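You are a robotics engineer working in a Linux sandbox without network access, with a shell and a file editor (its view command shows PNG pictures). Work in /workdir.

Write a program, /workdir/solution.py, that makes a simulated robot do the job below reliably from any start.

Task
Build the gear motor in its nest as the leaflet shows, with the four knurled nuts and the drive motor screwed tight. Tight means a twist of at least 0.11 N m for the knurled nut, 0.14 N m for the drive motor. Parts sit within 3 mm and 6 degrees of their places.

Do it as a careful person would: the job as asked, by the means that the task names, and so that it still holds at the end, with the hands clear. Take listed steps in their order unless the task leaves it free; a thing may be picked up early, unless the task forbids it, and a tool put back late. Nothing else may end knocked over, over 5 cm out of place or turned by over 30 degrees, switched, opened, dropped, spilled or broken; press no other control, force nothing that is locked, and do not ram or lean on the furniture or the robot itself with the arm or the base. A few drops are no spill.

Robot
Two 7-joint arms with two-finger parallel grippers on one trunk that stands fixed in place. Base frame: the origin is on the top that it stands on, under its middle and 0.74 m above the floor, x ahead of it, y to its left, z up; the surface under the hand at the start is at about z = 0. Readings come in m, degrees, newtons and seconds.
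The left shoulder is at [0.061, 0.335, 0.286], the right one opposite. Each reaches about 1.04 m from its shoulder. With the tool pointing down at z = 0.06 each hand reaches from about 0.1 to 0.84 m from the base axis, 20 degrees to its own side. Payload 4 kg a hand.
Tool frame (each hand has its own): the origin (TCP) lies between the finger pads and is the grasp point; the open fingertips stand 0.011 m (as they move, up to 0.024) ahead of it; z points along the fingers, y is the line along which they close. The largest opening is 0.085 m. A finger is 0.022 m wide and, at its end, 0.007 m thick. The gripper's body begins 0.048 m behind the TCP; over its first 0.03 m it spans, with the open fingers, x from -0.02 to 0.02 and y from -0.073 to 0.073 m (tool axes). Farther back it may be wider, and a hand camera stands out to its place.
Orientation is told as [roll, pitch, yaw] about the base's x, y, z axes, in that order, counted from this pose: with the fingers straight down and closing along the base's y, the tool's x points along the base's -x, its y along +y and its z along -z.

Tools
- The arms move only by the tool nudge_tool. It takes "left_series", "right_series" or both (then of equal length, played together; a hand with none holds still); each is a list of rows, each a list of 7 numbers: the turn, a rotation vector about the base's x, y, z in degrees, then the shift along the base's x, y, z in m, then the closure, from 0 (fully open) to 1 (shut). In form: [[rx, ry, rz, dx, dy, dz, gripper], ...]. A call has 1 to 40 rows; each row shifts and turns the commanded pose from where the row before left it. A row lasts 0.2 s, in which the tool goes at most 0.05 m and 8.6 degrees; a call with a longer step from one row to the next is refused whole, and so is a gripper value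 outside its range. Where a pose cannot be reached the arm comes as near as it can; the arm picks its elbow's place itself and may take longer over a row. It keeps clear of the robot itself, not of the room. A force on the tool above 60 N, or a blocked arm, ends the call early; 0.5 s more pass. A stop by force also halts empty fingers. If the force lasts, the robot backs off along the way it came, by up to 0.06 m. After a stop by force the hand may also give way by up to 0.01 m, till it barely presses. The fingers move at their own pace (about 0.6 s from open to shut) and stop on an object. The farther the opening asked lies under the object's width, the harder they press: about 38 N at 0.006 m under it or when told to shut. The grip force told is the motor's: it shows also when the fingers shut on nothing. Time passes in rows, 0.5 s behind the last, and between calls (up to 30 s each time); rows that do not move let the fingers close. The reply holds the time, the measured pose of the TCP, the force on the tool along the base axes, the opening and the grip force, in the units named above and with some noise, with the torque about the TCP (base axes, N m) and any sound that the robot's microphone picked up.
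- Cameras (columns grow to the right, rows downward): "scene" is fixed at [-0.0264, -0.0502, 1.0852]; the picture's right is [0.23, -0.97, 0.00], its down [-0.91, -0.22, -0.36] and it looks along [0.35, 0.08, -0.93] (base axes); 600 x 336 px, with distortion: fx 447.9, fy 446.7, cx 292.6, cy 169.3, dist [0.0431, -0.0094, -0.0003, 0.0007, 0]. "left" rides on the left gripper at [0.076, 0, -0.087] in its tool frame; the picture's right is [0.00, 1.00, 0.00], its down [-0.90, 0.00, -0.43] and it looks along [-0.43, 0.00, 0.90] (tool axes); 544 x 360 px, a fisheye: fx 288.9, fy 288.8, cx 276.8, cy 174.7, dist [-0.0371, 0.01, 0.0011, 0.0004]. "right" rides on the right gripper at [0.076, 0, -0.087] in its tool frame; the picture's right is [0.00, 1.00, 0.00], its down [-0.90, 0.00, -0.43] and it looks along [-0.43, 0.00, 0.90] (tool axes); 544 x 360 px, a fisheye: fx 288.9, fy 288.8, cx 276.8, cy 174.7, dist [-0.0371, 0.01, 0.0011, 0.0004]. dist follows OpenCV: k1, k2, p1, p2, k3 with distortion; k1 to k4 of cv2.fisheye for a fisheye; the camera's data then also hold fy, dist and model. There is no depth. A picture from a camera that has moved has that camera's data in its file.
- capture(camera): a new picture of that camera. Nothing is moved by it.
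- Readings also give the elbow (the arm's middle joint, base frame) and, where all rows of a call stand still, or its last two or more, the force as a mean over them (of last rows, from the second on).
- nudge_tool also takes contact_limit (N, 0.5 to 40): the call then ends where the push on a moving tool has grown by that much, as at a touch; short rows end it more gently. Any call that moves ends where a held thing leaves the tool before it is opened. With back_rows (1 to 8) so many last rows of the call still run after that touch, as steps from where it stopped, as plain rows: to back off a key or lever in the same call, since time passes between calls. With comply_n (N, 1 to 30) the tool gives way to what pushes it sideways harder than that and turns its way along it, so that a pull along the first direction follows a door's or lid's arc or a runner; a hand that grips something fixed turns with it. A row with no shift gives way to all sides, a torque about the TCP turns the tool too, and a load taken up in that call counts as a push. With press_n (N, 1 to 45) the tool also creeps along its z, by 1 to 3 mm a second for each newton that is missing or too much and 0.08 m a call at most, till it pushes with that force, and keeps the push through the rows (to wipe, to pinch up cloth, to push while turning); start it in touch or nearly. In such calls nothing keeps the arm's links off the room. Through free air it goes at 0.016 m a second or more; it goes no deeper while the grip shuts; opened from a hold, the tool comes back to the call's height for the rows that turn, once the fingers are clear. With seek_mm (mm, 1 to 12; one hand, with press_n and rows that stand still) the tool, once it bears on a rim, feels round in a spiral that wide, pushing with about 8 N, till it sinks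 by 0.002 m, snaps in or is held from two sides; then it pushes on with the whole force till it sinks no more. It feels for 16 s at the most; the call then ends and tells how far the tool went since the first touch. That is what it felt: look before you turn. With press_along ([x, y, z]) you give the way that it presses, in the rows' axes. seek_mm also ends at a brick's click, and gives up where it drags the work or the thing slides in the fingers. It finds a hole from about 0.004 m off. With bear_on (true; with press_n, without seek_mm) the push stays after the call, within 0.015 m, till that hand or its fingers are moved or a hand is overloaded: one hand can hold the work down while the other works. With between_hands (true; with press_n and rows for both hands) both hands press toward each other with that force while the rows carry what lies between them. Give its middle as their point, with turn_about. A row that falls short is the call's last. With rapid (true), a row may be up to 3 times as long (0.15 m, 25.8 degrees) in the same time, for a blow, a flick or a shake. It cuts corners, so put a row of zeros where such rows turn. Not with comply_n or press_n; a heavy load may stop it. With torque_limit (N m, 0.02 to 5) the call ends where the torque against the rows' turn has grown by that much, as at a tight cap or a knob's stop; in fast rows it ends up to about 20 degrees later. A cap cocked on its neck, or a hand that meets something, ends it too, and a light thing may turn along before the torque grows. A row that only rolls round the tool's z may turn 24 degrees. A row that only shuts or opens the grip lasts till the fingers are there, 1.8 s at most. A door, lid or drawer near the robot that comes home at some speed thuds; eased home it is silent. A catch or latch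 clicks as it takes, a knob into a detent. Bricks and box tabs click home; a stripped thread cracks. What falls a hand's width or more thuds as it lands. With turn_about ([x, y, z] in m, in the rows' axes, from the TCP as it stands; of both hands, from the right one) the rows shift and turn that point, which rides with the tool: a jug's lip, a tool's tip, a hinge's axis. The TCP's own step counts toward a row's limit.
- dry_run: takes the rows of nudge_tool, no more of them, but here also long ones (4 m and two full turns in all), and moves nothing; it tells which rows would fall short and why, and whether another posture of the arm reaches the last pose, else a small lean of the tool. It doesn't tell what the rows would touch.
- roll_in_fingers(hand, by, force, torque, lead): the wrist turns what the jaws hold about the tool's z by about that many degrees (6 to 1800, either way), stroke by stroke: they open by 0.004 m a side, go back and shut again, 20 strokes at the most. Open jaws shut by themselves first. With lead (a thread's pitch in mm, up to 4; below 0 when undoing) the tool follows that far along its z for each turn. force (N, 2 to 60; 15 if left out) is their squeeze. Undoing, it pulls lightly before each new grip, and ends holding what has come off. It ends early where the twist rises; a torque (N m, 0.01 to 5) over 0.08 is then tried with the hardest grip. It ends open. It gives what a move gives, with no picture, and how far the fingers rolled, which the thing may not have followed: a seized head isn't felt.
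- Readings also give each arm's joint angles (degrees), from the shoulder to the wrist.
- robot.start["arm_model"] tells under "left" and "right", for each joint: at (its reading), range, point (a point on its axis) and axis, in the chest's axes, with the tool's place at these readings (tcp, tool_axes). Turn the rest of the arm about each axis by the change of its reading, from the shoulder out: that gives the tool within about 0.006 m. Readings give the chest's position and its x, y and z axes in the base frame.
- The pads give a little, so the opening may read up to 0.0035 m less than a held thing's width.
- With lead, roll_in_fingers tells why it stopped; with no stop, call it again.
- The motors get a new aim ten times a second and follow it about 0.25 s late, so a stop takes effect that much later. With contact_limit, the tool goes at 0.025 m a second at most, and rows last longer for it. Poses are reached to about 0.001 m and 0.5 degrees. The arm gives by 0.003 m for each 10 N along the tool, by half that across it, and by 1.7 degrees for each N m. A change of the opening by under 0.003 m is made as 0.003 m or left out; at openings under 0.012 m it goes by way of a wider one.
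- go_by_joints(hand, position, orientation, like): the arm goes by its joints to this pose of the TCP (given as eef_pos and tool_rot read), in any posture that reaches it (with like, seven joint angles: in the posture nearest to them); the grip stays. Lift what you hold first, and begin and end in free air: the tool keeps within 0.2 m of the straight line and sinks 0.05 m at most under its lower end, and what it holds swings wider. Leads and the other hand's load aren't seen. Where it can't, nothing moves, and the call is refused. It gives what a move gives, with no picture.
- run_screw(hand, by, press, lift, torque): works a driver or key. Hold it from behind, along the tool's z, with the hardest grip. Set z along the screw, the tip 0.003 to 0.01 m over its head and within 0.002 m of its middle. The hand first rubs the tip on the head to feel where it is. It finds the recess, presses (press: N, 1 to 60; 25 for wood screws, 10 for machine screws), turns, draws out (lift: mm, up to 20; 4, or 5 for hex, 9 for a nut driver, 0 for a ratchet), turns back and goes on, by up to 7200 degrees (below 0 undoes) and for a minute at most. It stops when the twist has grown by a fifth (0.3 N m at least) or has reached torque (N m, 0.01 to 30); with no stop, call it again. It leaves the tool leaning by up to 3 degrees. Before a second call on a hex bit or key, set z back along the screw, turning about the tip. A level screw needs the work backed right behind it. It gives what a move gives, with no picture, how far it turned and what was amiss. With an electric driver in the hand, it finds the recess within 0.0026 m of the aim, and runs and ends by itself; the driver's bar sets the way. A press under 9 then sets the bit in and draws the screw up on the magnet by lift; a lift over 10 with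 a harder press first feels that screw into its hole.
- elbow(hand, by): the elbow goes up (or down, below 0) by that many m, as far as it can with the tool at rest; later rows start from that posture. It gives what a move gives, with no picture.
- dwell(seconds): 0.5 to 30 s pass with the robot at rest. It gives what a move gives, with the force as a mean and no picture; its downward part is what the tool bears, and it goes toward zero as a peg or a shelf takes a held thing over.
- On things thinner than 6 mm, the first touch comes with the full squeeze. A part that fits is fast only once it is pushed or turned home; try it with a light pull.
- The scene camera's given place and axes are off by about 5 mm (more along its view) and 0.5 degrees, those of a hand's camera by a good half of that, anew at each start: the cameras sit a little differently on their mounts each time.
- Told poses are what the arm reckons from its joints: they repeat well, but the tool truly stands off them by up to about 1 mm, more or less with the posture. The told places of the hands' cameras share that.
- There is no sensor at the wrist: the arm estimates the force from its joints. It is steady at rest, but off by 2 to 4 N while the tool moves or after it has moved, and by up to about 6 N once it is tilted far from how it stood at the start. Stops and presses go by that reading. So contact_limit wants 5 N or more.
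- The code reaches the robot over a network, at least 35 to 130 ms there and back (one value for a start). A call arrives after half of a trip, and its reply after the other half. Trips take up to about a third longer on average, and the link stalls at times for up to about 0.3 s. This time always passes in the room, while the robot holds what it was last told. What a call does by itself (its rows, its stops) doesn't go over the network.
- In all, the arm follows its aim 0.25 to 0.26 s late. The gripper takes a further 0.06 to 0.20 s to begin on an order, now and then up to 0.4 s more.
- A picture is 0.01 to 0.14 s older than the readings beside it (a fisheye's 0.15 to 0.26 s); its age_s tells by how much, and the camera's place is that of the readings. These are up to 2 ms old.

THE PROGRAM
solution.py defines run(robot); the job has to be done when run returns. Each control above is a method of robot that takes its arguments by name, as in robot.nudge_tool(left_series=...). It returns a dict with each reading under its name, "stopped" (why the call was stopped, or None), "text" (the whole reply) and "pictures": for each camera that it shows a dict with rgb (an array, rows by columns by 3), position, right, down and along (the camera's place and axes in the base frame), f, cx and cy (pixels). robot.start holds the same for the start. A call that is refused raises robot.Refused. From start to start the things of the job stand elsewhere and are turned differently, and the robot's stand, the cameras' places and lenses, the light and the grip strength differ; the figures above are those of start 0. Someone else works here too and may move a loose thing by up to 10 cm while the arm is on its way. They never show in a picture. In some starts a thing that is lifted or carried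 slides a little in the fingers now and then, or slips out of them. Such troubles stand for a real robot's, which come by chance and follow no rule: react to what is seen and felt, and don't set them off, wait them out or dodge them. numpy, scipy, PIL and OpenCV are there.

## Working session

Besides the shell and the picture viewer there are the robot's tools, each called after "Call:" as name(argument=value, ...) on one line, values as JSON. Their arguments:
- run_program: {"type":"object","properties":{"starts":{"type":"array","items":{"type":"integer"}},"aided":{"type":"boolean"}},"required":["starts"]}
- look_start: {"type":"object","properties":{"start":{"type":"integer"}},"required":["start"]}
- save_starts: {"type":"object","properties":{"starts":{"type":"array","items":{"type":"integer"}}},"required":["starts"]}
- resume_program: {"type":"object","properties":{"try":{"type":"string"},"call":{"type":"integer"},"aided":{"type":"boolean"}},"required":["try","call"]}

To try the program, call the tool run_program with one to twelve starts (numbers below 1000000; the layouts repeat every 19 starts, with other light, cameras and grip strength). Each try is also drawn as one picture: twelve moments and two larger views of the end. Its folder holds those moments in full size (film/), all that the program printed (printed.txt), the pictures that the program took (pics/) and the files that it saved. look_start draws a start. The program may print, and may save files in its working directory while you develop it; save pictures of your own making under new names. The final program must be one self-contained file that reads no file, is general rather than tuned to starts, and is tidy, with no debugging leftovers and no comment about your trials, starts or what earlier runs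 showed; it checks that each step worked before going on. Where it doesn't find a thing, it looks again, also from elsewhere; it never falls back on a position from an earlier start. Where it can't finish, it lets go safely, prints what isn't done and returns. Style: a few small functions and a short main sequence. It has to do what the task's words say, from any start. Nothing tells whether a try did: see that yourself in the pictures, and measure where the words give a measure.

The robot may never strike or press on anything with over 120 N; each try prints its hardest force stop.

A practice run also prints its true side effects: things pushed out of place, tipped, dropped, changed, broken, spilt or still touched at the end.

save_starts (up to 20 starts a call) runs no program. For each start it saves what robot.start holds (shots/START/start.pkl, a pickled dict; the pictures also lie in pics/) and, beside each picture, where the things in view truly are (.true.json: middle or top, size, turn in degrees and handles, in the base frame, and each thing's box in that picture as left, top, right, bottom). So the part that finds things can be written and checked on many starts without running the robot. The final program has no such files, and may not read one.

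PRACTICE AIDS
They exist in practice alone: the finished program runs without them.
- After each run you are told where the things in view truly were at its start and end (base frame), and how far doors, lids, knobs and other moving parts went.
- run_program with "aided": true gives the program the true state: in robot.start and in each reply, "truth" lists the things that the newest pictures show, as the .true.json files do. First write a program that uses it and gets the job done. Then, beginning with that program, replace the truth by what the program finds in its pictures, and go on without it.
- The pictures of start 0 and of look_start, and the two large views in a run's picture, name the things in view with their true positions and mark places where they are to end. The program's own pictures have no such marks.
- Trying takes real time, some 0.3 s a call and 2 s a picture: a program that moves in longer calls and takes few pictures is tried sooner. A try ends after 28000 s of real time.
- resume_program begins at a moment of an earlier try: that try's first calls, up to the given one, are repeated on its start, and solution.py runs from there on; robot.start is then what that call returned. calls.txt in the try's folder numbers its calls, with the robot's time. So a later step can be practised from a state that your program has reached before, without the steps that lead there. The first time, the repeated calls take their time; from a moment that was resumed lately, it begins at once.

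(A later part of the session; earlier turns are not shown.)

```bash
cd /workdir && ls && wc -l p1.py p2.py devtail.py && cat build.sh && cat devtail.py
```

```text
__pycache__
build.sh
devtail.py
mon.py
montage.py
off.py
old
p1.py
p2.py
pics
runs
shots
solution.py
start0
t_a.py
t_b.py
t_det.py
t_g.py
t_h.py
t_held.py
t_insp.py
t_mv.py
t_plan.py
truth.py
v
vl.py
  551 p1.py
  765 p2.py
   83 devtail.py
 1399 total
#!/bin/sh
cat p1.py p2.py > solution.py
if [ "$1" != final ]; then cat devtail.py >> solution.py; echo "STOP_AFTER = ${1:-99}" >> solution.py; fi
python -m py_compile solution.py && python -m pyflakes solution.py 2>/dev/null | head


# ======== development logging
import pickle, time, traceback
np.set_printoptions(suppress=True, precision=2, linewidth=220)
LOG = dict(views=[], fits=[], maps=[], truth=[])
CTX = dict(job=None, stack=[], t0=time.time())
def _t(): return '%5.0f' % CTX['job'].arms[0].readings['t']
_out = open('log.txt', 'w'); _print = print
def print(*a): _print(*a, file=_out, flush=True); CTX['last'] = a
def say(*a): _print(_t(), *a, file=_out, flush=True)
def show(T): return f'{T[:3,3]} y{yaw_of(T):.1f}' + (f' t{tilt_of(T):.1f}' if abs(tilt_of(T)) > 0.6 else '')
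def hook(cls, name, after=None, before=None):
    f = getattr(cls, name)
    def g(self, *a, **k):
        CTX['stack'].append(name)
        try:
            if before: before(self, *a, **k)
            r = f(self, *a, **k)
            if after: after(self, r, *a, **k)
            return r
        finally: CTX['stack'].pop()
    setattr(cls, name, g)
def _look(arm, v):
    v.i = len(LOG['views']); j = CTX['job']
    LOG['views'].append(dict(hand=v.hand, mount=arm.mount, side=arm.side, t=arm.readings['t'], tag=[s for s in CTX['stack'] if s not in ('look', 'look_from')][-1], step=CTX.get('step'),
        cam=dict(f=v.focal[0], fy=v.focal[1], cx=v.centre[0], cy=v.centre[1], dist=v.distortion[::-1][1:]), held=j.grip and j.grip.held, truth=arm.readings.get('truth')))
hook(Arm, 'look', _look)
def _true(job, r):
    g = job.grip; c = (g.arm.pose @ g.held)[:3, 3]
    for t in g.arm.readings.get('truth') or []:
        if t['name'] == g.part.name and norm(np.array(t['centre'][:2]) * 1000 - c[:2]) < 25:
            say('   TRUE held', (inv(g.arm.pose) @ [*(np.array(t['centre']) * 1000), 1])[:3] - g.held[:3, 3], 'top %.1f' % (t['foot_top_z'][1] * 1000 - c[2] - g.part.tall), 'tilt', t['tilt'])
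hook(Job, 'sits_true', _true)
_fit = fit
def fit(views, outline, guess, spread, reaches=(4, 2.5, 1.5, 1.5)):
    T, q = _fit(views, outline, guess, spread, reaches)
    tag = CTX['stack'][-1]
    LOG['fits'].append(dict(tag=tag, views=[v.i for v in views], outline=outline, guess=guess, T=T, q=q, step=CTX.get('step')))
    if tag == 'sits_true': say(f'   held v{views[-1].i} q{q:.2f}', (inv(views[0].hand) @ T)[:3, 3] - CTX['job'].grip.held[:3, 3], 'lean', np.degrees((inv(views[0].hand) @ T)[:2, 2]))
    else: say(f'   fit {tag} v{views[-1].i} q{q:.2f} d', show(inv(guess) @ T), 'z%.1f' % T[2, 3])
    return T, q
_pin_yaw = pin_yaw
def pin_yaw(views, T):
    a = _pin_yaw(views, T); say('   pins', a, [float(_pin_yaw([v], T)) for v in views]); return a
def _init(job, r, robot): CTX['job'] = job
hook(Job, '__init__', _init)
def _add(job, part, place): CTX['step'] = part.name; say('==', part.name, 'real %.0f' % (time.time() - CTX['t0']))
hook(Job, 'add', None, _add)
hook(Job, 'map', lambda job, r, views: LOG['maps'].append(dict(views=[v.i for v in views], heights=job.bench.heights.astype(np.uint16), mounts=[a.mount for a in job.arms], nests=[a.nest for a in job.arms])))
hook(Job, 'survey', lambda job, r: say('survey', len(job.bench.views)))
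hook(Job, 'calibrate', lambda job, r, arm, nest: say('calib', arm.side, r, show(arm.nest), (arm.mount - CAMERA_MOUNT)[:3, 3]))
_solve = solve
def solve(views, place, spread, reaches):
    x, q = _solve(views, place, spread, reaches)
    if len(spread) == 9: say('   solve', x, 'q%.2f' % q)
    return x, q
def _plan(job, r, part, T, place):
    g, h = r; say('  plan', show(T), g.arm.side, 'tw%.0f t%.0f' % (g.arm.twist(h), tilt_of(h)), 'direct' if g.direct else 'RESTAGE', 'room', job.bench.room(part, T)(apply(h, hand_points(g.width + 8))), 'm%.0f' % job.margin(g.arm, h))
hook(Job, 'plan', _plan)
hook(Arm, 'reaches', lambda arm, r, goals: r or say('   dry run short', show(goals[-1])))
hook(Job, 'pick', lambda job, r, *a: say('  picked w%.1f' % job.grip.arm.width, 'f', job.grip.arm.readings[job.grip.arm.side + '_finger_force'], show(job.grip.held)))
def _lower(arm, r, z, force=6, step=2.5):
    if step < 5 or r > 1.5: say('   lower', CTX['stack'][-2], 'left %.2f' % r, np.array(arm.readings[arm.side + '_ft_force']), arm.pose[:2, 3] - CTX['xy'])
hook(Arm, 'lower', _lower, lambda arm, *a, **k: CTX.update(xy=arm.pose[:2, 3]))
hook(Job, 'set_down', lambda job, r: say('  set down', show(r)))
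hook(Job, 'touch', lambda job, r, arm, T, opening=0: say('   touch %.2f' % (r - T[2, 3])))
def _call(arm, r, control, **k):
    if control == 'roll_in_fingers': say('   roll', r['fingers rolled'], r['stopped'], show(inv(arm.nest) @ arm.pose), 'real %.0f' % (time.time() - CTX['t0']))
    elif r.get('stopped') and 'contact_limit' not in k: say('   STOP', CTX['stack'], r['stopped'][:160])
    elif 'press_n' in k: say('   press', k['press_n'], k.get('seek_mm'), show(inv(arm.nest) @ arm.pose), np.array(r[arm.side + '_ft_force']), [l[:200] for l in r['text'].split('\n') if 'first touch' in l])
    if 'out of reach' in r['text']: say('   SHORT', CTX['stack'][-4:], [l[:200] for l in r['text'].split('\n') if 'out of reach' in l])
    for l in r['text'].split('\n'):
        if any(w in l for w in ('heard', 'sound', 'microphone')): say('   SOUND', l[:120])
hook(Arm, 'call', _call)
for _n in ('sight', 'inspect', 'insert', 'press_home', 'screw', 'take_upright'): hook(Job, _n)
_run = run
def run(robot):
    global LEAFLET
    LEAFLET = LEAFLET[:STOP_AFTER]
    try: _run(robot)
    finally:
        pickle.dump(LOG, open('log.pkl', 'wb')); say('end real %.0f' % (time.time() - CTX['t0'])); _print(*[str(x)[:90] for x in CTX.get('last', ())])
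```

```bash
cd /workdir && cat p1.py
```

```text
"""Builds the gear motor in its nest, step by step as the leaflet shows.

Lengths are in mm, angles in degrees, poses are 4x4 matrices. A hand's pose has z pointing away from
the fingers, y along the line on which they close and its camera toward -x. A part's pose lies in the
middle of its top face.
"""
from collections import namedtuple
from contextlib import suppress
from dataclasses import dataclass
from functools import cached_property, lru_cache
from itertools import islice

import cv2
import numpy as np
from numpy.linalg import inv, norm
from scipy.ndimage import gaussian_filter1d
from scipy.spatial.distance import cdist
from scipy.spatial.transform import Rotation


class Trouble(Exception):
    """A step did not work and can be tried again."""


class Failure(Exception):
    """The job cannot go on."""


# ---------------------------------------------------------------- geometry

def wrap(angle, period=360.0):
    return (angle + period / 2) % period - period / 2


def heading(angle):
    return np.array([np.cos(np.radians(angle)), np.sin(np.radians(angle))])


def direction(vector):
    return np.degrees(np.arctan2(vector[1], vector[0]))


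def pose(position=(0, 0, 0), yaw=0.0, tilt=0.0, roll=0.0):
    T = np.eye(4)
    T[:3, :3] = Rotation.from_euler('xyz', [roll, tilt, yaw], degrees=True).as_matrix()
    T[:3, 3] = position
    return T


def raised(T, height):
    return pose((0, 0, height)) @ T


def yaw_of(T):
    return direction((T[1, 1], -T[0, 1]))


def tilt_of(T):
    return direction((T[2, 2], -T[2, 0]))


def apply(T, points):
    return np.asarray(points) @ T[:3, :3].T + T[:3, 3]


def difference(goal, now):
    """The turn and the shift that lead from one pose to another, as in a row."""
    turn = Rotation.from_matrix(goal[:3, :3] @ now[:3, :3].T).as_rotvec(degrees=True)
    return np.r_[turn, goal[:3, 3] - now[:3, 3]]


# ---------------------------------------------------------------- the parts
# An outline has a row for each edge point: place, outward normal, tangent, and 1 if it is lighter
# outside, -1 if it is darker, 0 if either may be.

def circle(radius, z=0.0, at=(0, 0), n=32, lighter=0):
    normals = heading(np.arange(n) * 360 / n).T
    return np.array([[*(at + radius * a), z, *a, 0, -a[1], a[0], 0, lighter] for a in normals])


def square(half, z=0.0, n=10, lighter=0):
    side = np.array([[half, u * half, z, 1, 0, 0, 0, 1, 0, lighter] for u in np.linspace(-0.8, 0.8, n)])
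    return np.vstack([moved(side, pose(yaw=a)) for a in (0, 90, 180, 270)])


def moved(outline, T):
    return np.c_[apply(T, outline[:, :3]), outline[:, 3:6] @ T[:3, :3].T, outline[:, 6:9] @ T[:3, :3].T, outline[:, 9]]


class Solid(namedtuple('Solid', 'radius top bottom at square', defaults=((0, 0), False))):
    """An upright cylinder or square block."""

    def rims(self):
        return np.vstack([square(self.radius, z) if self.square else circle(self.radius, z, self.at, int(2.6 * self.radius))
                          for z in (self.top, self.bottom)])

    def flanks(self, eye):
        side = heading(direction(eye) + 90)
        return [[*(self.at + self.radius * normal), z, *normal, 0, 0, 0, 1, 0] for normal in (side, -side)
                for z in np.arange(self.bottom + 1, self.top, 2) if not self.square]

    def contains(self, points):
        across = norm(points[..., :2] - self.at, np.inf if self.square else 2, axis=-1)
        return (across < self.radius - 0.2) & (points[..., 2] < self.top - 0.2) & (points[..., 2] > self.bottom + 0.2)


@dataclass(frozen=True, eq=False)
class Part:
    name: str
    kind: str
    colour: str
    outline: np.ndarray  # of its top face
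    solids: list         # the widest first
    hole: float          # radius of the hole in its middle
    rests: tuple = (0,)  # the tilts at which it can lie on the bench
    bite: float = 0      # how far the fingertips reach below its top face
    seat: float = 0      # top face above the nest's floor when it is home
    entry: float = 0     # height above home at which it first meets the other parts
    guided: float = 0    # height above home below which it is in, and may be let go
    proud: float = 0     # height above home to which the fingers bring it
    racked: float = 0    # foot above the bench while it waits in the rack
    tall: float = 0      # studs or pins above its top face
    pitch: float = 0
    torque: float = 0

    @property
    def square(self):
        return self.solids[0].square

    @property
    def width(self):
        return 2 * self.solids[0].radius

    @property
    def radius(self):
        return self.width / 2 * (2 ** 0.5 if self.square else 1)

    @property
    def length(self):
        return -min(solid.bottom for solid in self.solids)

    @property
    def waist(self):
        """The point at which it is taken when it lies."""
        return np.array([0, 0, max(self.solids[0].bottom / 2, -14)])

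    @cached_property
    def rims(self):
        return np.vstack([solid.rims() for solid in self.solids])

    def resting(self, place, yaw=0, tilt=0):
        """Its pose on the bench, with the waist over this place."""
        T = pose((0, 0, 0), yaw, tilt)
        lowest = min(apply(T, self.rims[:, :3])[:, 2].min(), self.tall * T[2, 2])
        return pose((*(place - apply(T, self.waist)[:2]), -lowest)) @ T

    def contour(self, eye):
        """The edges that are seen from this point, given in the part's frame."""
        outline = np.vstack([self.rims, *[row for solid in self.solids for row in solid.flanks(eye)]])
        rays = outline[:, None, :3] + np.arange(1, 60, 1.5)[:, None] * eye / norm(eye)
        return outline[~np.any([solid.contains(rays).any(1) for solid in self.solids], 0)]


def turned(*steps):
    """The solids of a round part, from the radius and length of each step."""
    levels = -np.cumsum([0, *[length for _, length in steps]])
    return [Solid(radius, top, bottom) for (radius, _), top, bottom in zip(steps, levels, levels[1:])]


def block(width, length):
    return [Solid(width / 2, 0, -length, square=True)]


STUDS = np.array([(22, 22), (-22, -22), (22, -22), (-22, 22)])
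PINS = 13 * heading(np.array([60, 180, 300])).T
STUD_TOP = 71
PEDESTAL = (50, 62, 8)  # half length, half width and height of the plate that the nest stands on
RACK = (60, -215)       # its middle, from the nest

BOLT_HOLES = np.vstack([circle(2.3, at=stud, n=12, lighter=1) for stud in STUDS])
RING = np.vstack([square(28), circle(21.7), BOLT_HOLES])
PLANET = np.vstack([circle(8), circle(2, n=16, lighter=1)])
NEST_HOLE = circle(7.8, n=64, lighter=1)

NEST = Part('nest', 'nest', 'white', np.vstack([square(39.1, 3.6, 6, -1), square(28.5, 3.6, 6), NEST_HOLE]),
            block(78, 32), hole=7.8)
FLANGE = Part('output flange', 'flange', 'steel', np.vstack([square(28), circle(8, lighter=1)]),
              block(56, 16) + [Solid(2, 55, 0, stud) for stud in STUDS],
              hole=8, rests=(0, 90, 180), bite=9, seat=16, entry=5, guided=2, tall=55)
BUSH = Part('bronze bush', 'bush', 'gold', np.vstack([circle(11), circle(4.2, n=20, lighter=1)]), turned((11, 6), (8, 12)),
            hole=4.2, rests=(0, 75, 90, 180), bite=5, seat=22, entry=13, guided=8, proud=6.6)
OUTPUT_CARRIER = Part('output carrier', 'carrier', 'steel', circle(18.2, n=48), turned((19, 6.5), (4, 37)),
                      hole=0, rests=(0, 68, 141, 180), bite=6, seat=27, entry=39, guided=30, tall=9.5)
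BRASS_PLANET = Part('brass planet gear', 'planet', 'gold', PLANET, turned((8, 10)),
                    hole=2, rests=(0, 90), bite=4.5, seat=37.3, entry=10, guided=7, proud=5)
GREY_RING = Part('grey ring gear', 'frame', 'steel', RING, block(56, 23),
                 hole=21.7, rests=(0, 90), bite=16, seat=39, entry=55, guided=48)
BLACK_CARRIER = Part('black carrier', 'carrier', 'black', circle(19, n=48), turned((19, 4), (5.5, 10)),
                     hole=0, rests=(0, 36, 141, 180), bite=3.2, seat=43.2, entry=11, guided=4, racked=36.6, tall=9.5)
WHITE_PLANET = Part('white planet gear', 'planet', 'white', PLANET, turned((8, 10)),
                    hole=2, rests=(0, 90), bite=4.5, seat=53.4, entry=10, guided=7, proud=5)
BLACK_RING = Part('black ring gear', 'frame', 'black', RING, block(56, 16),
                  hole=21.7, rests=(0, 90), bite=12, seat=55, entry=32, guided=25)
PLATE = Part('motor plate', 'frame', 'blue', np.vstack([square(28), circle(8.4, 1.7, lighter=1), BOLT_HOLES]), block(56, 9),
             hole=8.4, bite=7, seat=64, entry=16, guided=9)
NUT = Part('knurled nut', 'screw', 'red', np.vstack([circle(7.3), circle(2, n=16, lighter=1)]), turned((7.5, 14)),
           hole=2, rests=(0, 90), bite=9.5, seat=78, entry=7, guided=5.6, proud=4.3, pitch=0.7, torque=0.18)
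MOTOR = Part('drive motor', 'screw', 'black', circle(14, n=48), turned((14, 38), (8, 7), (5, 14)),
             hole=0, rests=(90,), bite=20, seat=104, entry=21, guided=5.5, proud=3.5, racked=24, tall=2,
             pitch=1.0, torque=0.25)

MIDDLE = (0, 0)
LEAFLET = [(FLANGE, MIDDLE), (BUSH, MIDDLE), (OUTPUT_CARRIER, MIDDLE),
           *[(BRASS_PLANET, pin) for pin in PINS], (GREY_RING, MIDDLE), (BLACK_CARRIER, MIDDLE),
           *[(WHITE_PLANET, pin) for pin in PINS], (BLACK_RING, MIDDLE), (PLATE, MIDDLE),
           *[(NUT, stud) for stud in STUDS], (MOTOR, MIDDLE)]


# ---------------------------------------------------------------- pictures

CAMERA_MOUNT = pose((-76, 0, 87), tilt=-25.5) @ pose(yaw=90, roll=180)


@lru_cache
def unhidden(shape):
    """The pixels of a hand camera that the open gripper and the lens's rim leave free."""
    rows, columns = np.indices(shape)
    x, y = columns - shape[1] / 2 - 5, rows - shape[0] / 2 + 5
    free = (np.hypot(x, y) < 285) & ((y < 37) | ((abs(x) < 85) & (y < 160)))
    return cv2.erode(free.astype(np.float32), np.ones((7, 7)), borderValue=0)


class View:
    """A picture from a hand's camera."""

    def __init__(self, picture, arm):
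        self.arm, self.hand = arm, arm.pose
        self.focal = np.array([picture['f'], picture['fy']])
        self.centre = np.array([picture['cx'], picture['cy']])
        self.distortion = [*picture['dist'][::-1], 1]
        self.rgb = cv2.GaussianBlur(picture['rgb'].astype(np.float32), (0, 0), 0.7)

    @property
    def camera(self):
        return self.hand @ self.arm.mount

    @cached_property
    def colours(self):
        """Masks of the parts' colours; the green mat tells the cast and the strength of the light."""
        log = np.log(self.rgb + 8)
        u, v = log[..., 1] - log[..., 0], log[..., 1] - log[..., 2]
        green = (u > 0.3) & (u < 0.85) & (v > 0.1) & (v < 0.55)
        if green.sum() < 500:
            raise Trouble('the bench is not in view')
        u, v = u - np.median(u[green]) + 0.56, v - np.median(v[green]) + 0.31
        light = self.rgb.max(2) / np.median(self.rgb[green, 1])
        red = (u < -0.3) & (v < 0.25 - 0.3 * u)
        gold = (v - 0.55 * u > 0.25) & (v > 0.2) & (u < 0.25) & ~red
        grey = (u < 0.28) & ~red & ~gold
        gold &= self.rgb[..., 0] > 0.6 * cv2.dilate(self.rgb[..., 0] * gold, np.ones((13, 13)))
        masks = dict(mat=(u > 0.28) & (v > 0.05) & (v < 0.6), red=red, gold=gold, blue=(v < -0.2) & (u > 0.3),
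                     white=grey & (light > 0.75), steel=grey * np.clip(0.3 + light, 0, 1),
                     black=grey * np.clip(2.4 - 2 * light, 0, 1))
        return {name: mask.astype(np.float32) for name, mask in masks.items()}

    def project(self, points):
        q = apply(inv(self.camera), points)
        r = np.maximum(np.hypot(q[..., 0], q[..., 1]), 1e-9)
        angle = np.arctan2(r, q[..., 2])
        bent = angle * np.polyval(self.distortion, np.minimum(angle, 1.3) ** 2)
        return q[..., :2] * (bent / r)[..., None] * self.focal + self.centre

    def sample(self, pixels, image=None):
        method = cv2.INTER_CUBIC if image is None else cv2.INTER_LINEAR
        return cv2.remap(self.rgb if image is None else image, pixels.astype(np.float32), None, method)

    def edges(self, outline, reach):
        """For each point of the outline the strongest edge within reach: its pixel, normal and weight."""
        points, normals = outline[:, :3], outline[:, 3:6]
        pixels = self.project(points)
        along = self.project(points + 0.1 * outline[:, 6:9]) - pixels
        along /= norm(along, axis=1, keepdims=True) + 1e-12
        across = along[:, ::-1] * [1, -1]
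        across *= np.sign(((self.project(points + 0.1 * normals) - pixels) * across).sum(1))[:, None]
        steps = np.arange(-reach - 1, reach + 1.01, 0.25)
        line = pixels[:, None] + steps[:, None] * across[:, None]
        profile = sum(self.sample(line + k * along[:, None]) for k in (-0.7, 0, 0.7)) / 3
        change = profile[:, 4:] - profile[:, :-4]
        slope = norm(change, axis=2) * (change.sum(2) * outline[:, 9:] >= 0)
        k, i = np.arange(len(pixels)), slope[:, 2:-2].argmax(1) + 2
        before, peak, after = slope[k, i - 2], slope[k, i], slope[k, i + 2]
        finer = np.clip(0.25 * (before - after) / np.minimum(before - 2 * peak + after, -1e-6), -0.5, 0.5)
        weight = (peak >= np.maximum(before, after)) * np.clip((peak - 3) / 10, 0, 1)
        return pixels + (steps[i + 2] + finer)[:, None] * across, across, weight


def solve(views, outlines, place, spread, reaches):
    """Find the unknowns x at whose pose place(x) each view's outline lies on edges; also the share that does."""
    x = np.zeros(len(spread))
    for reach in reaches:
        found = [view.edges(moved(outline, place(x * spread)), reach) for view, outline in zip(views, outlines)]
        strength = np.concatenate([edge[2] for edge in found])

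        def misfit(x):
            T = place(x * spread)
            return np.concatenate([((view.project(apply(T, outline[:, :3])) - pixels) * normals).sum(1)
                                   for view, outline, (pixels, normals, _) in zip(views, outlines, found)])
        for _ in range(4):
            r = misfit(x)
            J = np.stack([(misfit(x + d) - r) / 1e-3 for d in 1e-3 * np.eye(len(x))], 1)
            w = strength / (1 + (r / (0.3 * reach)) ** 2)
            x -= np.linalg.solve(J.T @ (w[:, None] * J) + np.eye(len(x)), J.T @ (w * r) + x)
    return x * spread, np.mean((strength > 0.1) & (abs(misfit(x)) < 0.8))


def fit(views, outlines, guess, spread):
    """The pose near a guess that suits the views; spread says how far x, y, z, yaw and tilt may be off."""
    def place(x):
        return pose(guess[:3, 3] + x[:3], yaw_of(guess) + x[3], tilt_of(guess) + x[4])
    x, quality = solve(views, outlines, place, spread, (4, 2.5, 1.5, 1.5))
    return place(x), quality


def sharpest(views, outlines, T, shifts, blur=0.6):
    """T, shifted so that the pictures have most contrast across the outlines; and that contrast."""
    score = 0
    for view, outline in zip(views, outlines):
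        outline = moved(outline, T)
        inner, outer = (view.sample(view.project(outline[:, :3] + s * outline[:, 3:6] + shifts[:, None])) for s in (-blur, blur))
        contrast = norm(outer - inner, axis=-1) * ((outer - inner).sum(-1) * outline[:, 9] >= 0)
        score += np.sqrt(np.minimum(contrast, 50)).mean(1)
    return pose(shifts[score.argmax()]) @ T, score.max()


def sideways(reach, step):
    steps = np.arange(-reach // step, reach // step + 1) * step
    return np.array([(x, y, 0) for x in steps for y in steps if np.hypot(x, y) <= reach])


def upward(low, high):
    return np.outer(np.arange(low, high, 0.25), (0, 0, 1))


def make_out(views, part, place):
    """How the part lies on the bench near this place, if it may have fallen over; and how well that fits."""
    def contours(T):
        return [part.contour(apply(inv(T), view.camera[:3, 3])) for view in views]
    results = []
    for tilt in part.rests:
        poses = [part.resting(place, yaw, tilt) for yaw in range(0, 360 if tilt % 180 else 90 if part.square else 1, 12)]
        guesses = [sharpest(views, contours(T), T, sideways(18, 2), 1.5) for T in poses]
        for T, _ in sorted(guesses, key=lambda guess: -guess[1])[:3]:
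            free = tilt % 180 > 0
            for _ in range(2):
                T, quality = fit(views, contours(T), T, (3, 3, 0, 6 * (free or part.square), 0.1 * free))
            results.append((T, quality))
    return max(results, key=lambda result: result[1])


def pin_yaw(views, T):
    """The direction of a carrier's pins: where all three show an upright edge on either side."""
    ring = 13 * heading(np.arange(0, 360, 0.25)).T
    points = np.array([[(*p, z) for z in np.arange(1.5, 9.1, 0.75)] for p in ring]) + T[:3, 3]
    score = 0
    for view in views:
        side = np.cross(points - view.camera[:3, 3], [0, 0, 1])
        side /= norm(side, axis=-1, keepdims=True)
        a, b, c, d = (view.sample(view.project(points + s * side)) for s in (-2.15, -1.35, 1.35, 2.15))
        score += np.sqrt(norm(a - b, axis=-1) * norm(c - d, axis=-1)).mean(1).reshape(3, -1).sum(0)
    return gaussian_filter1d(score, 6, mode='wrap').argmax() / 4


# ---------------------------------------------------------------- the bench, as a map

CELL = 2
COLUMNS = np.array([(60, 330), (60, -330), (0, 0)])  # where the two arms and the mast stand on the bench
GRID = np.dstack(np.meshgrid(np.arange(-140, 1060, CELL), np.arange(-680, 680, CELL), indexing='ij'))
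LEVELS = (2, 5, 8, 11, 15, 19, 24, 30, 37, 45, 54, 64, 76, 90, 110, 135, 165, 200, 240, 280)


def cells(points):
    index = np.round((np.asarray(points)[..., :2] - GRID[0, 0]) / CELL).astype(int)
    return tuple(np.moveaxis(np.clip(index, 0, np.array(GRID.shape[:2]) - 1), -1, 0))


def distances(place):
    return norm(GRID - place, axis=-1)


def covered(points, margin):
    """The cells under the convex hull of these points."""
    hull = cv2.convexHull(np.transpose(cells(points)[::-1]).astype(np.int32))
    return grown(cv2.fillConvexPoly(np.zeros(GRID.shape[:2], np.uint8), hull, 1), margin) > 0


def footprint(part, T, margin):
    return covered(apply(T, part.rims[:, :3]), margin)


def grown(image, radius):
    size = 2 * int(radius / CELL) + 1
    return cv2.dilate(image.astype(np.float32), cv2.getStructuringElement(cv2.MORPH_ELLIPSE, (size, size)))


def depth_inside(mask):
    return CELL * cv2.distanceTransform(np.pad(mask, 1).astype(np.uint8), cv2.DIST_L2, 5)[1:-1, 1:-1]


def band(image, inner, outer):
    """The mean over a ring round each cell."""
    n = int(outer / CELL) + 1
    r = CELL * np.hypot(*np.mgrid[-n:n + 1, -n:n + 1])
    kernel = np.clip(np.minimum(r - inner, outer - r) / CELL + 0.5, 0, 1)
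    return cv2.filter2D(image, -1, kernel / kernel.sum())


def from_above(views, z, *colours):
    """Maps of these colours at height z; steep views count most."""
    points = np.dstack([GRID, np.full(GRID.shape[:2], z)])
    total, weights = 0, 1e-4
    for view in views:
        pixels, ray = view.project(points), view.camera[:3, 3] - points
        weight = view.sample(pixels, unhidden(view.rgb.shape[:2])) * (ray[..., 2] / norm(ray, axis=-1)) ** 8
        total = total + weight * np.array([view.sample(pixels, view.colours[c]) for c in colours])
        weights = weights + weight
    return (total / weights).astype(np.float32)


def likeness(views, part, z):
    """For each cell, how much it looks like the middle of the part's top face at height z; and its colour."""
    colour, mat = from_above(views, z, part.colour, 'mat')
    score = band(colour, part.hole + 1 if part.hole > 2 else -2, part.width / 2 - 1.5)
    score -= band(colour, part.radius + 2.5, part.radius + 6.5)
    if part.hole > 2:
        score -= band(colour, -2, 0.7 * part.hole) * (1 if part.hole > 20 else 0.3)
    return score * np.minimum(1, 0.3 + 2 * band(mat, part.radius + 6, part.radius + 36)), colour


def best_place(part, z, score, colour):
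    """The rough pose of the part at the best cell; a square's yaw comes from its corners."""
    T = pose((*GRID[np.unravel_index(score.argmax(), score.shape)], z))
    if not part.square:
        return T
    corners = abs(distances(T[:2, 3]) / (part.width / 2) - 1.2) < 0.2
    angles = np.radians(direction((GRID[corners] - T[:2, 3]).T))
    return T @ pose(yaw=np.angle((colour[corners] * np.exp(4j * angles)).sum(), deg=True) / 4 - 45)


class Bench:
    """What a round of pictures tells: where the mat is, how high things stand on it, where parts may be."""

    def __init__(self, views):
        self.views = views
        self.mat = from_above(views, 0, 'mat')[0] > 0.5
        _, labels, stats, _ = cv2.connectedComponentsWithStats(cv2.erode(self.mat.astype(np.uint8), None))
        hull = cv2.convexHull(cv2.findNonZero((labels == 1 + stats[1:, 4].argmax()).astype(np.uint8)))
        self.inland = depth_inside(cv2.fillConvexPoly(np.zeros(self.mat.shape, np.uint8), hull, 1))
        self.likeness = {}
        self.fixed = np.zeros(self.mat.shape, np.float32)  # heights of the nest, built up, and of its plate
        self.known = np.zeros(self.mat.shape, bool)        # the nest's plate and the rack

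    @cached_property
    def searched(self):
        return (self.inland > 45) & (self.heights < 120)

    @cached_property
    def heights(self):
        """Space is free where some picture shows the mat through it."""
        heights = np.zeros(self.mat.shape, np.float32)
        off_robot = np.min([distances(column) for column in COLUMNS], 0)
        for z, above in zip(LEVELS, LEVELS[1:]):
            supported = grown(heights >= z, 16) > 0 if z > LEVELS[0] else True
            possible = supported & (self.inland > min(10 + 0.7 * z, 100)) & (off_robot > (150 if z > 50 else 0))
            points = np.c_[GRID[possible], np.full(possible.sum(), z)]
            seen = np.zeros(len(points))
            for view in self.views:
                rows, columns = view.rgb.shape[:2]
                u, v = np.clip(np.round(view.project(points)), 0, [columns - 1, rows - 1]).astype(int).T
                shown = unhidden((rows, columns))[v, u]
                filled = shown * view.colours['mat'][v, u] == 0
                points, seen = points[filled], (seen + shown)[filled]
            heights[cells(points[seen >= 2])] = above
        return heights

    def reserve(self, nest):
        """Put the nest into the map as it is known to be."""
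        x, y = np.moveaxis((GRID - nest[:2, 3]) @ nest[:2, :2], -1, 0)
        out = np.maximum(abs(x), abs(y))
        plate = (abs(x) < PEDESTAL[0]) & (abs(y) < PEDESTAL[1])
        self.fixed[:] = np.select([out < 30, out < 40, plate], [NEST.length + NUT.seat, NEST.length + 4, PEDESTAL[2]])
        self.known = plate | (abs(x - RACK[0]) < 16) & (abs(y - RACK[1]) < 110)
        self.heights[plate] = 0
        self.searched &= out > 40

    def find(self, part, count=1):
        """The likeliest poses of the part, standing upright on the bench or in the rack."""
        top = part.racked + part.length
        if part not in self.likeness:
            self.likeness[part] = likeness(self.views, part, top)
        score, colour = self.likeness[part]
        score, found = score * self.searched, []
        while len(found) < count and score.max() > 0.25:
            T = best_place(part, top, score, colour)
            found.append(raised(T, self.fixed[cells(T[:3, 3])]))
            score[footprint(part, T, 4)] = 0
        return found

    def strays(self, part, others):
        """The places of small things that are none of the other parts, those of this part's colour first."""
        colour, mat = from_above(self.views, 10, part.colour, 'mat')
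        things = (mat < 0.6) & (self.inland > 45) & (grown(self.known, 6) == 0)
        for other in set(others) - {part}:
            for T in self.find(other, others.count(other)):
                things &= ~footprint(other, T, 6)
        count, labels = cv2.connectedComponents(grown(things, 4).astype(np.uint8))
        patches = [things & (labels == i) for i in range(1, count)]
        patches = [patch for patch in patches if 0.15 < patch.sum() * (CELL / part.width) ** 2 < 3.5]
        return [GRID[patch].mean(0) for patch in sorted(patches, key=lambda patch: -colour[patch].sum())]

    def take(self, part, T):
        self.heights[footprint(part, T, 4)] = 0
        self.searched &= ~footprint(part, T, 0)

    def put(self, part, T):
        self.heights[footprint(part, T, 2)] = apply(T, part.rims[:, :3])[:, 2].max() + 10
        self.searched |= footprint(part, T, 20)

    def edge_room(self, balls):
        """How far these balls stay inside the mat's edges, beyond which there may be a wall."""
        return (self.inland[cells(balls)] - balls[:, 3]).min()

    def lift(self, points):
        """How far these points have to rise to pass over everything."""
        return (grown(np.maximum(self.heights, self.fixed), 10)[cells(points)] + 10 - points[..., 2]).max()

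    def room(self, part, T):
        """A function that tells how much room, up to 10 mm, some points have among the part's neighbours."""
        heights = np.maximum(np.where(footprint(part, T, 3), 0, self.heights), self.fixed)
        maps = np.array([grown(heights, radius) for radius in (0, 2, 4, 6, 8)])

        def measure(points):
            gaps = (points[:, 2] - maps[(slice(None), *cells(points))]).min(1)
            return 2 * (gaps > 0.5).sum() + 0.2 * min(gaps[0], 0)
        return measure

    def free_places(self, near):
        """Places with bare mat all round, the nearest first."""
        room = depth_inside(self.mat & (self.heights == 0) & ~self.known)[::10, ::10].ravel()
        places = GRID[::10, ::10].reshape(-1, 2)
        cost = norm(places - near, axis=1) - 8 * np.minimum(room, 85)
        return [places[i] for i in cost.argsort() if room[i] > 50]
```

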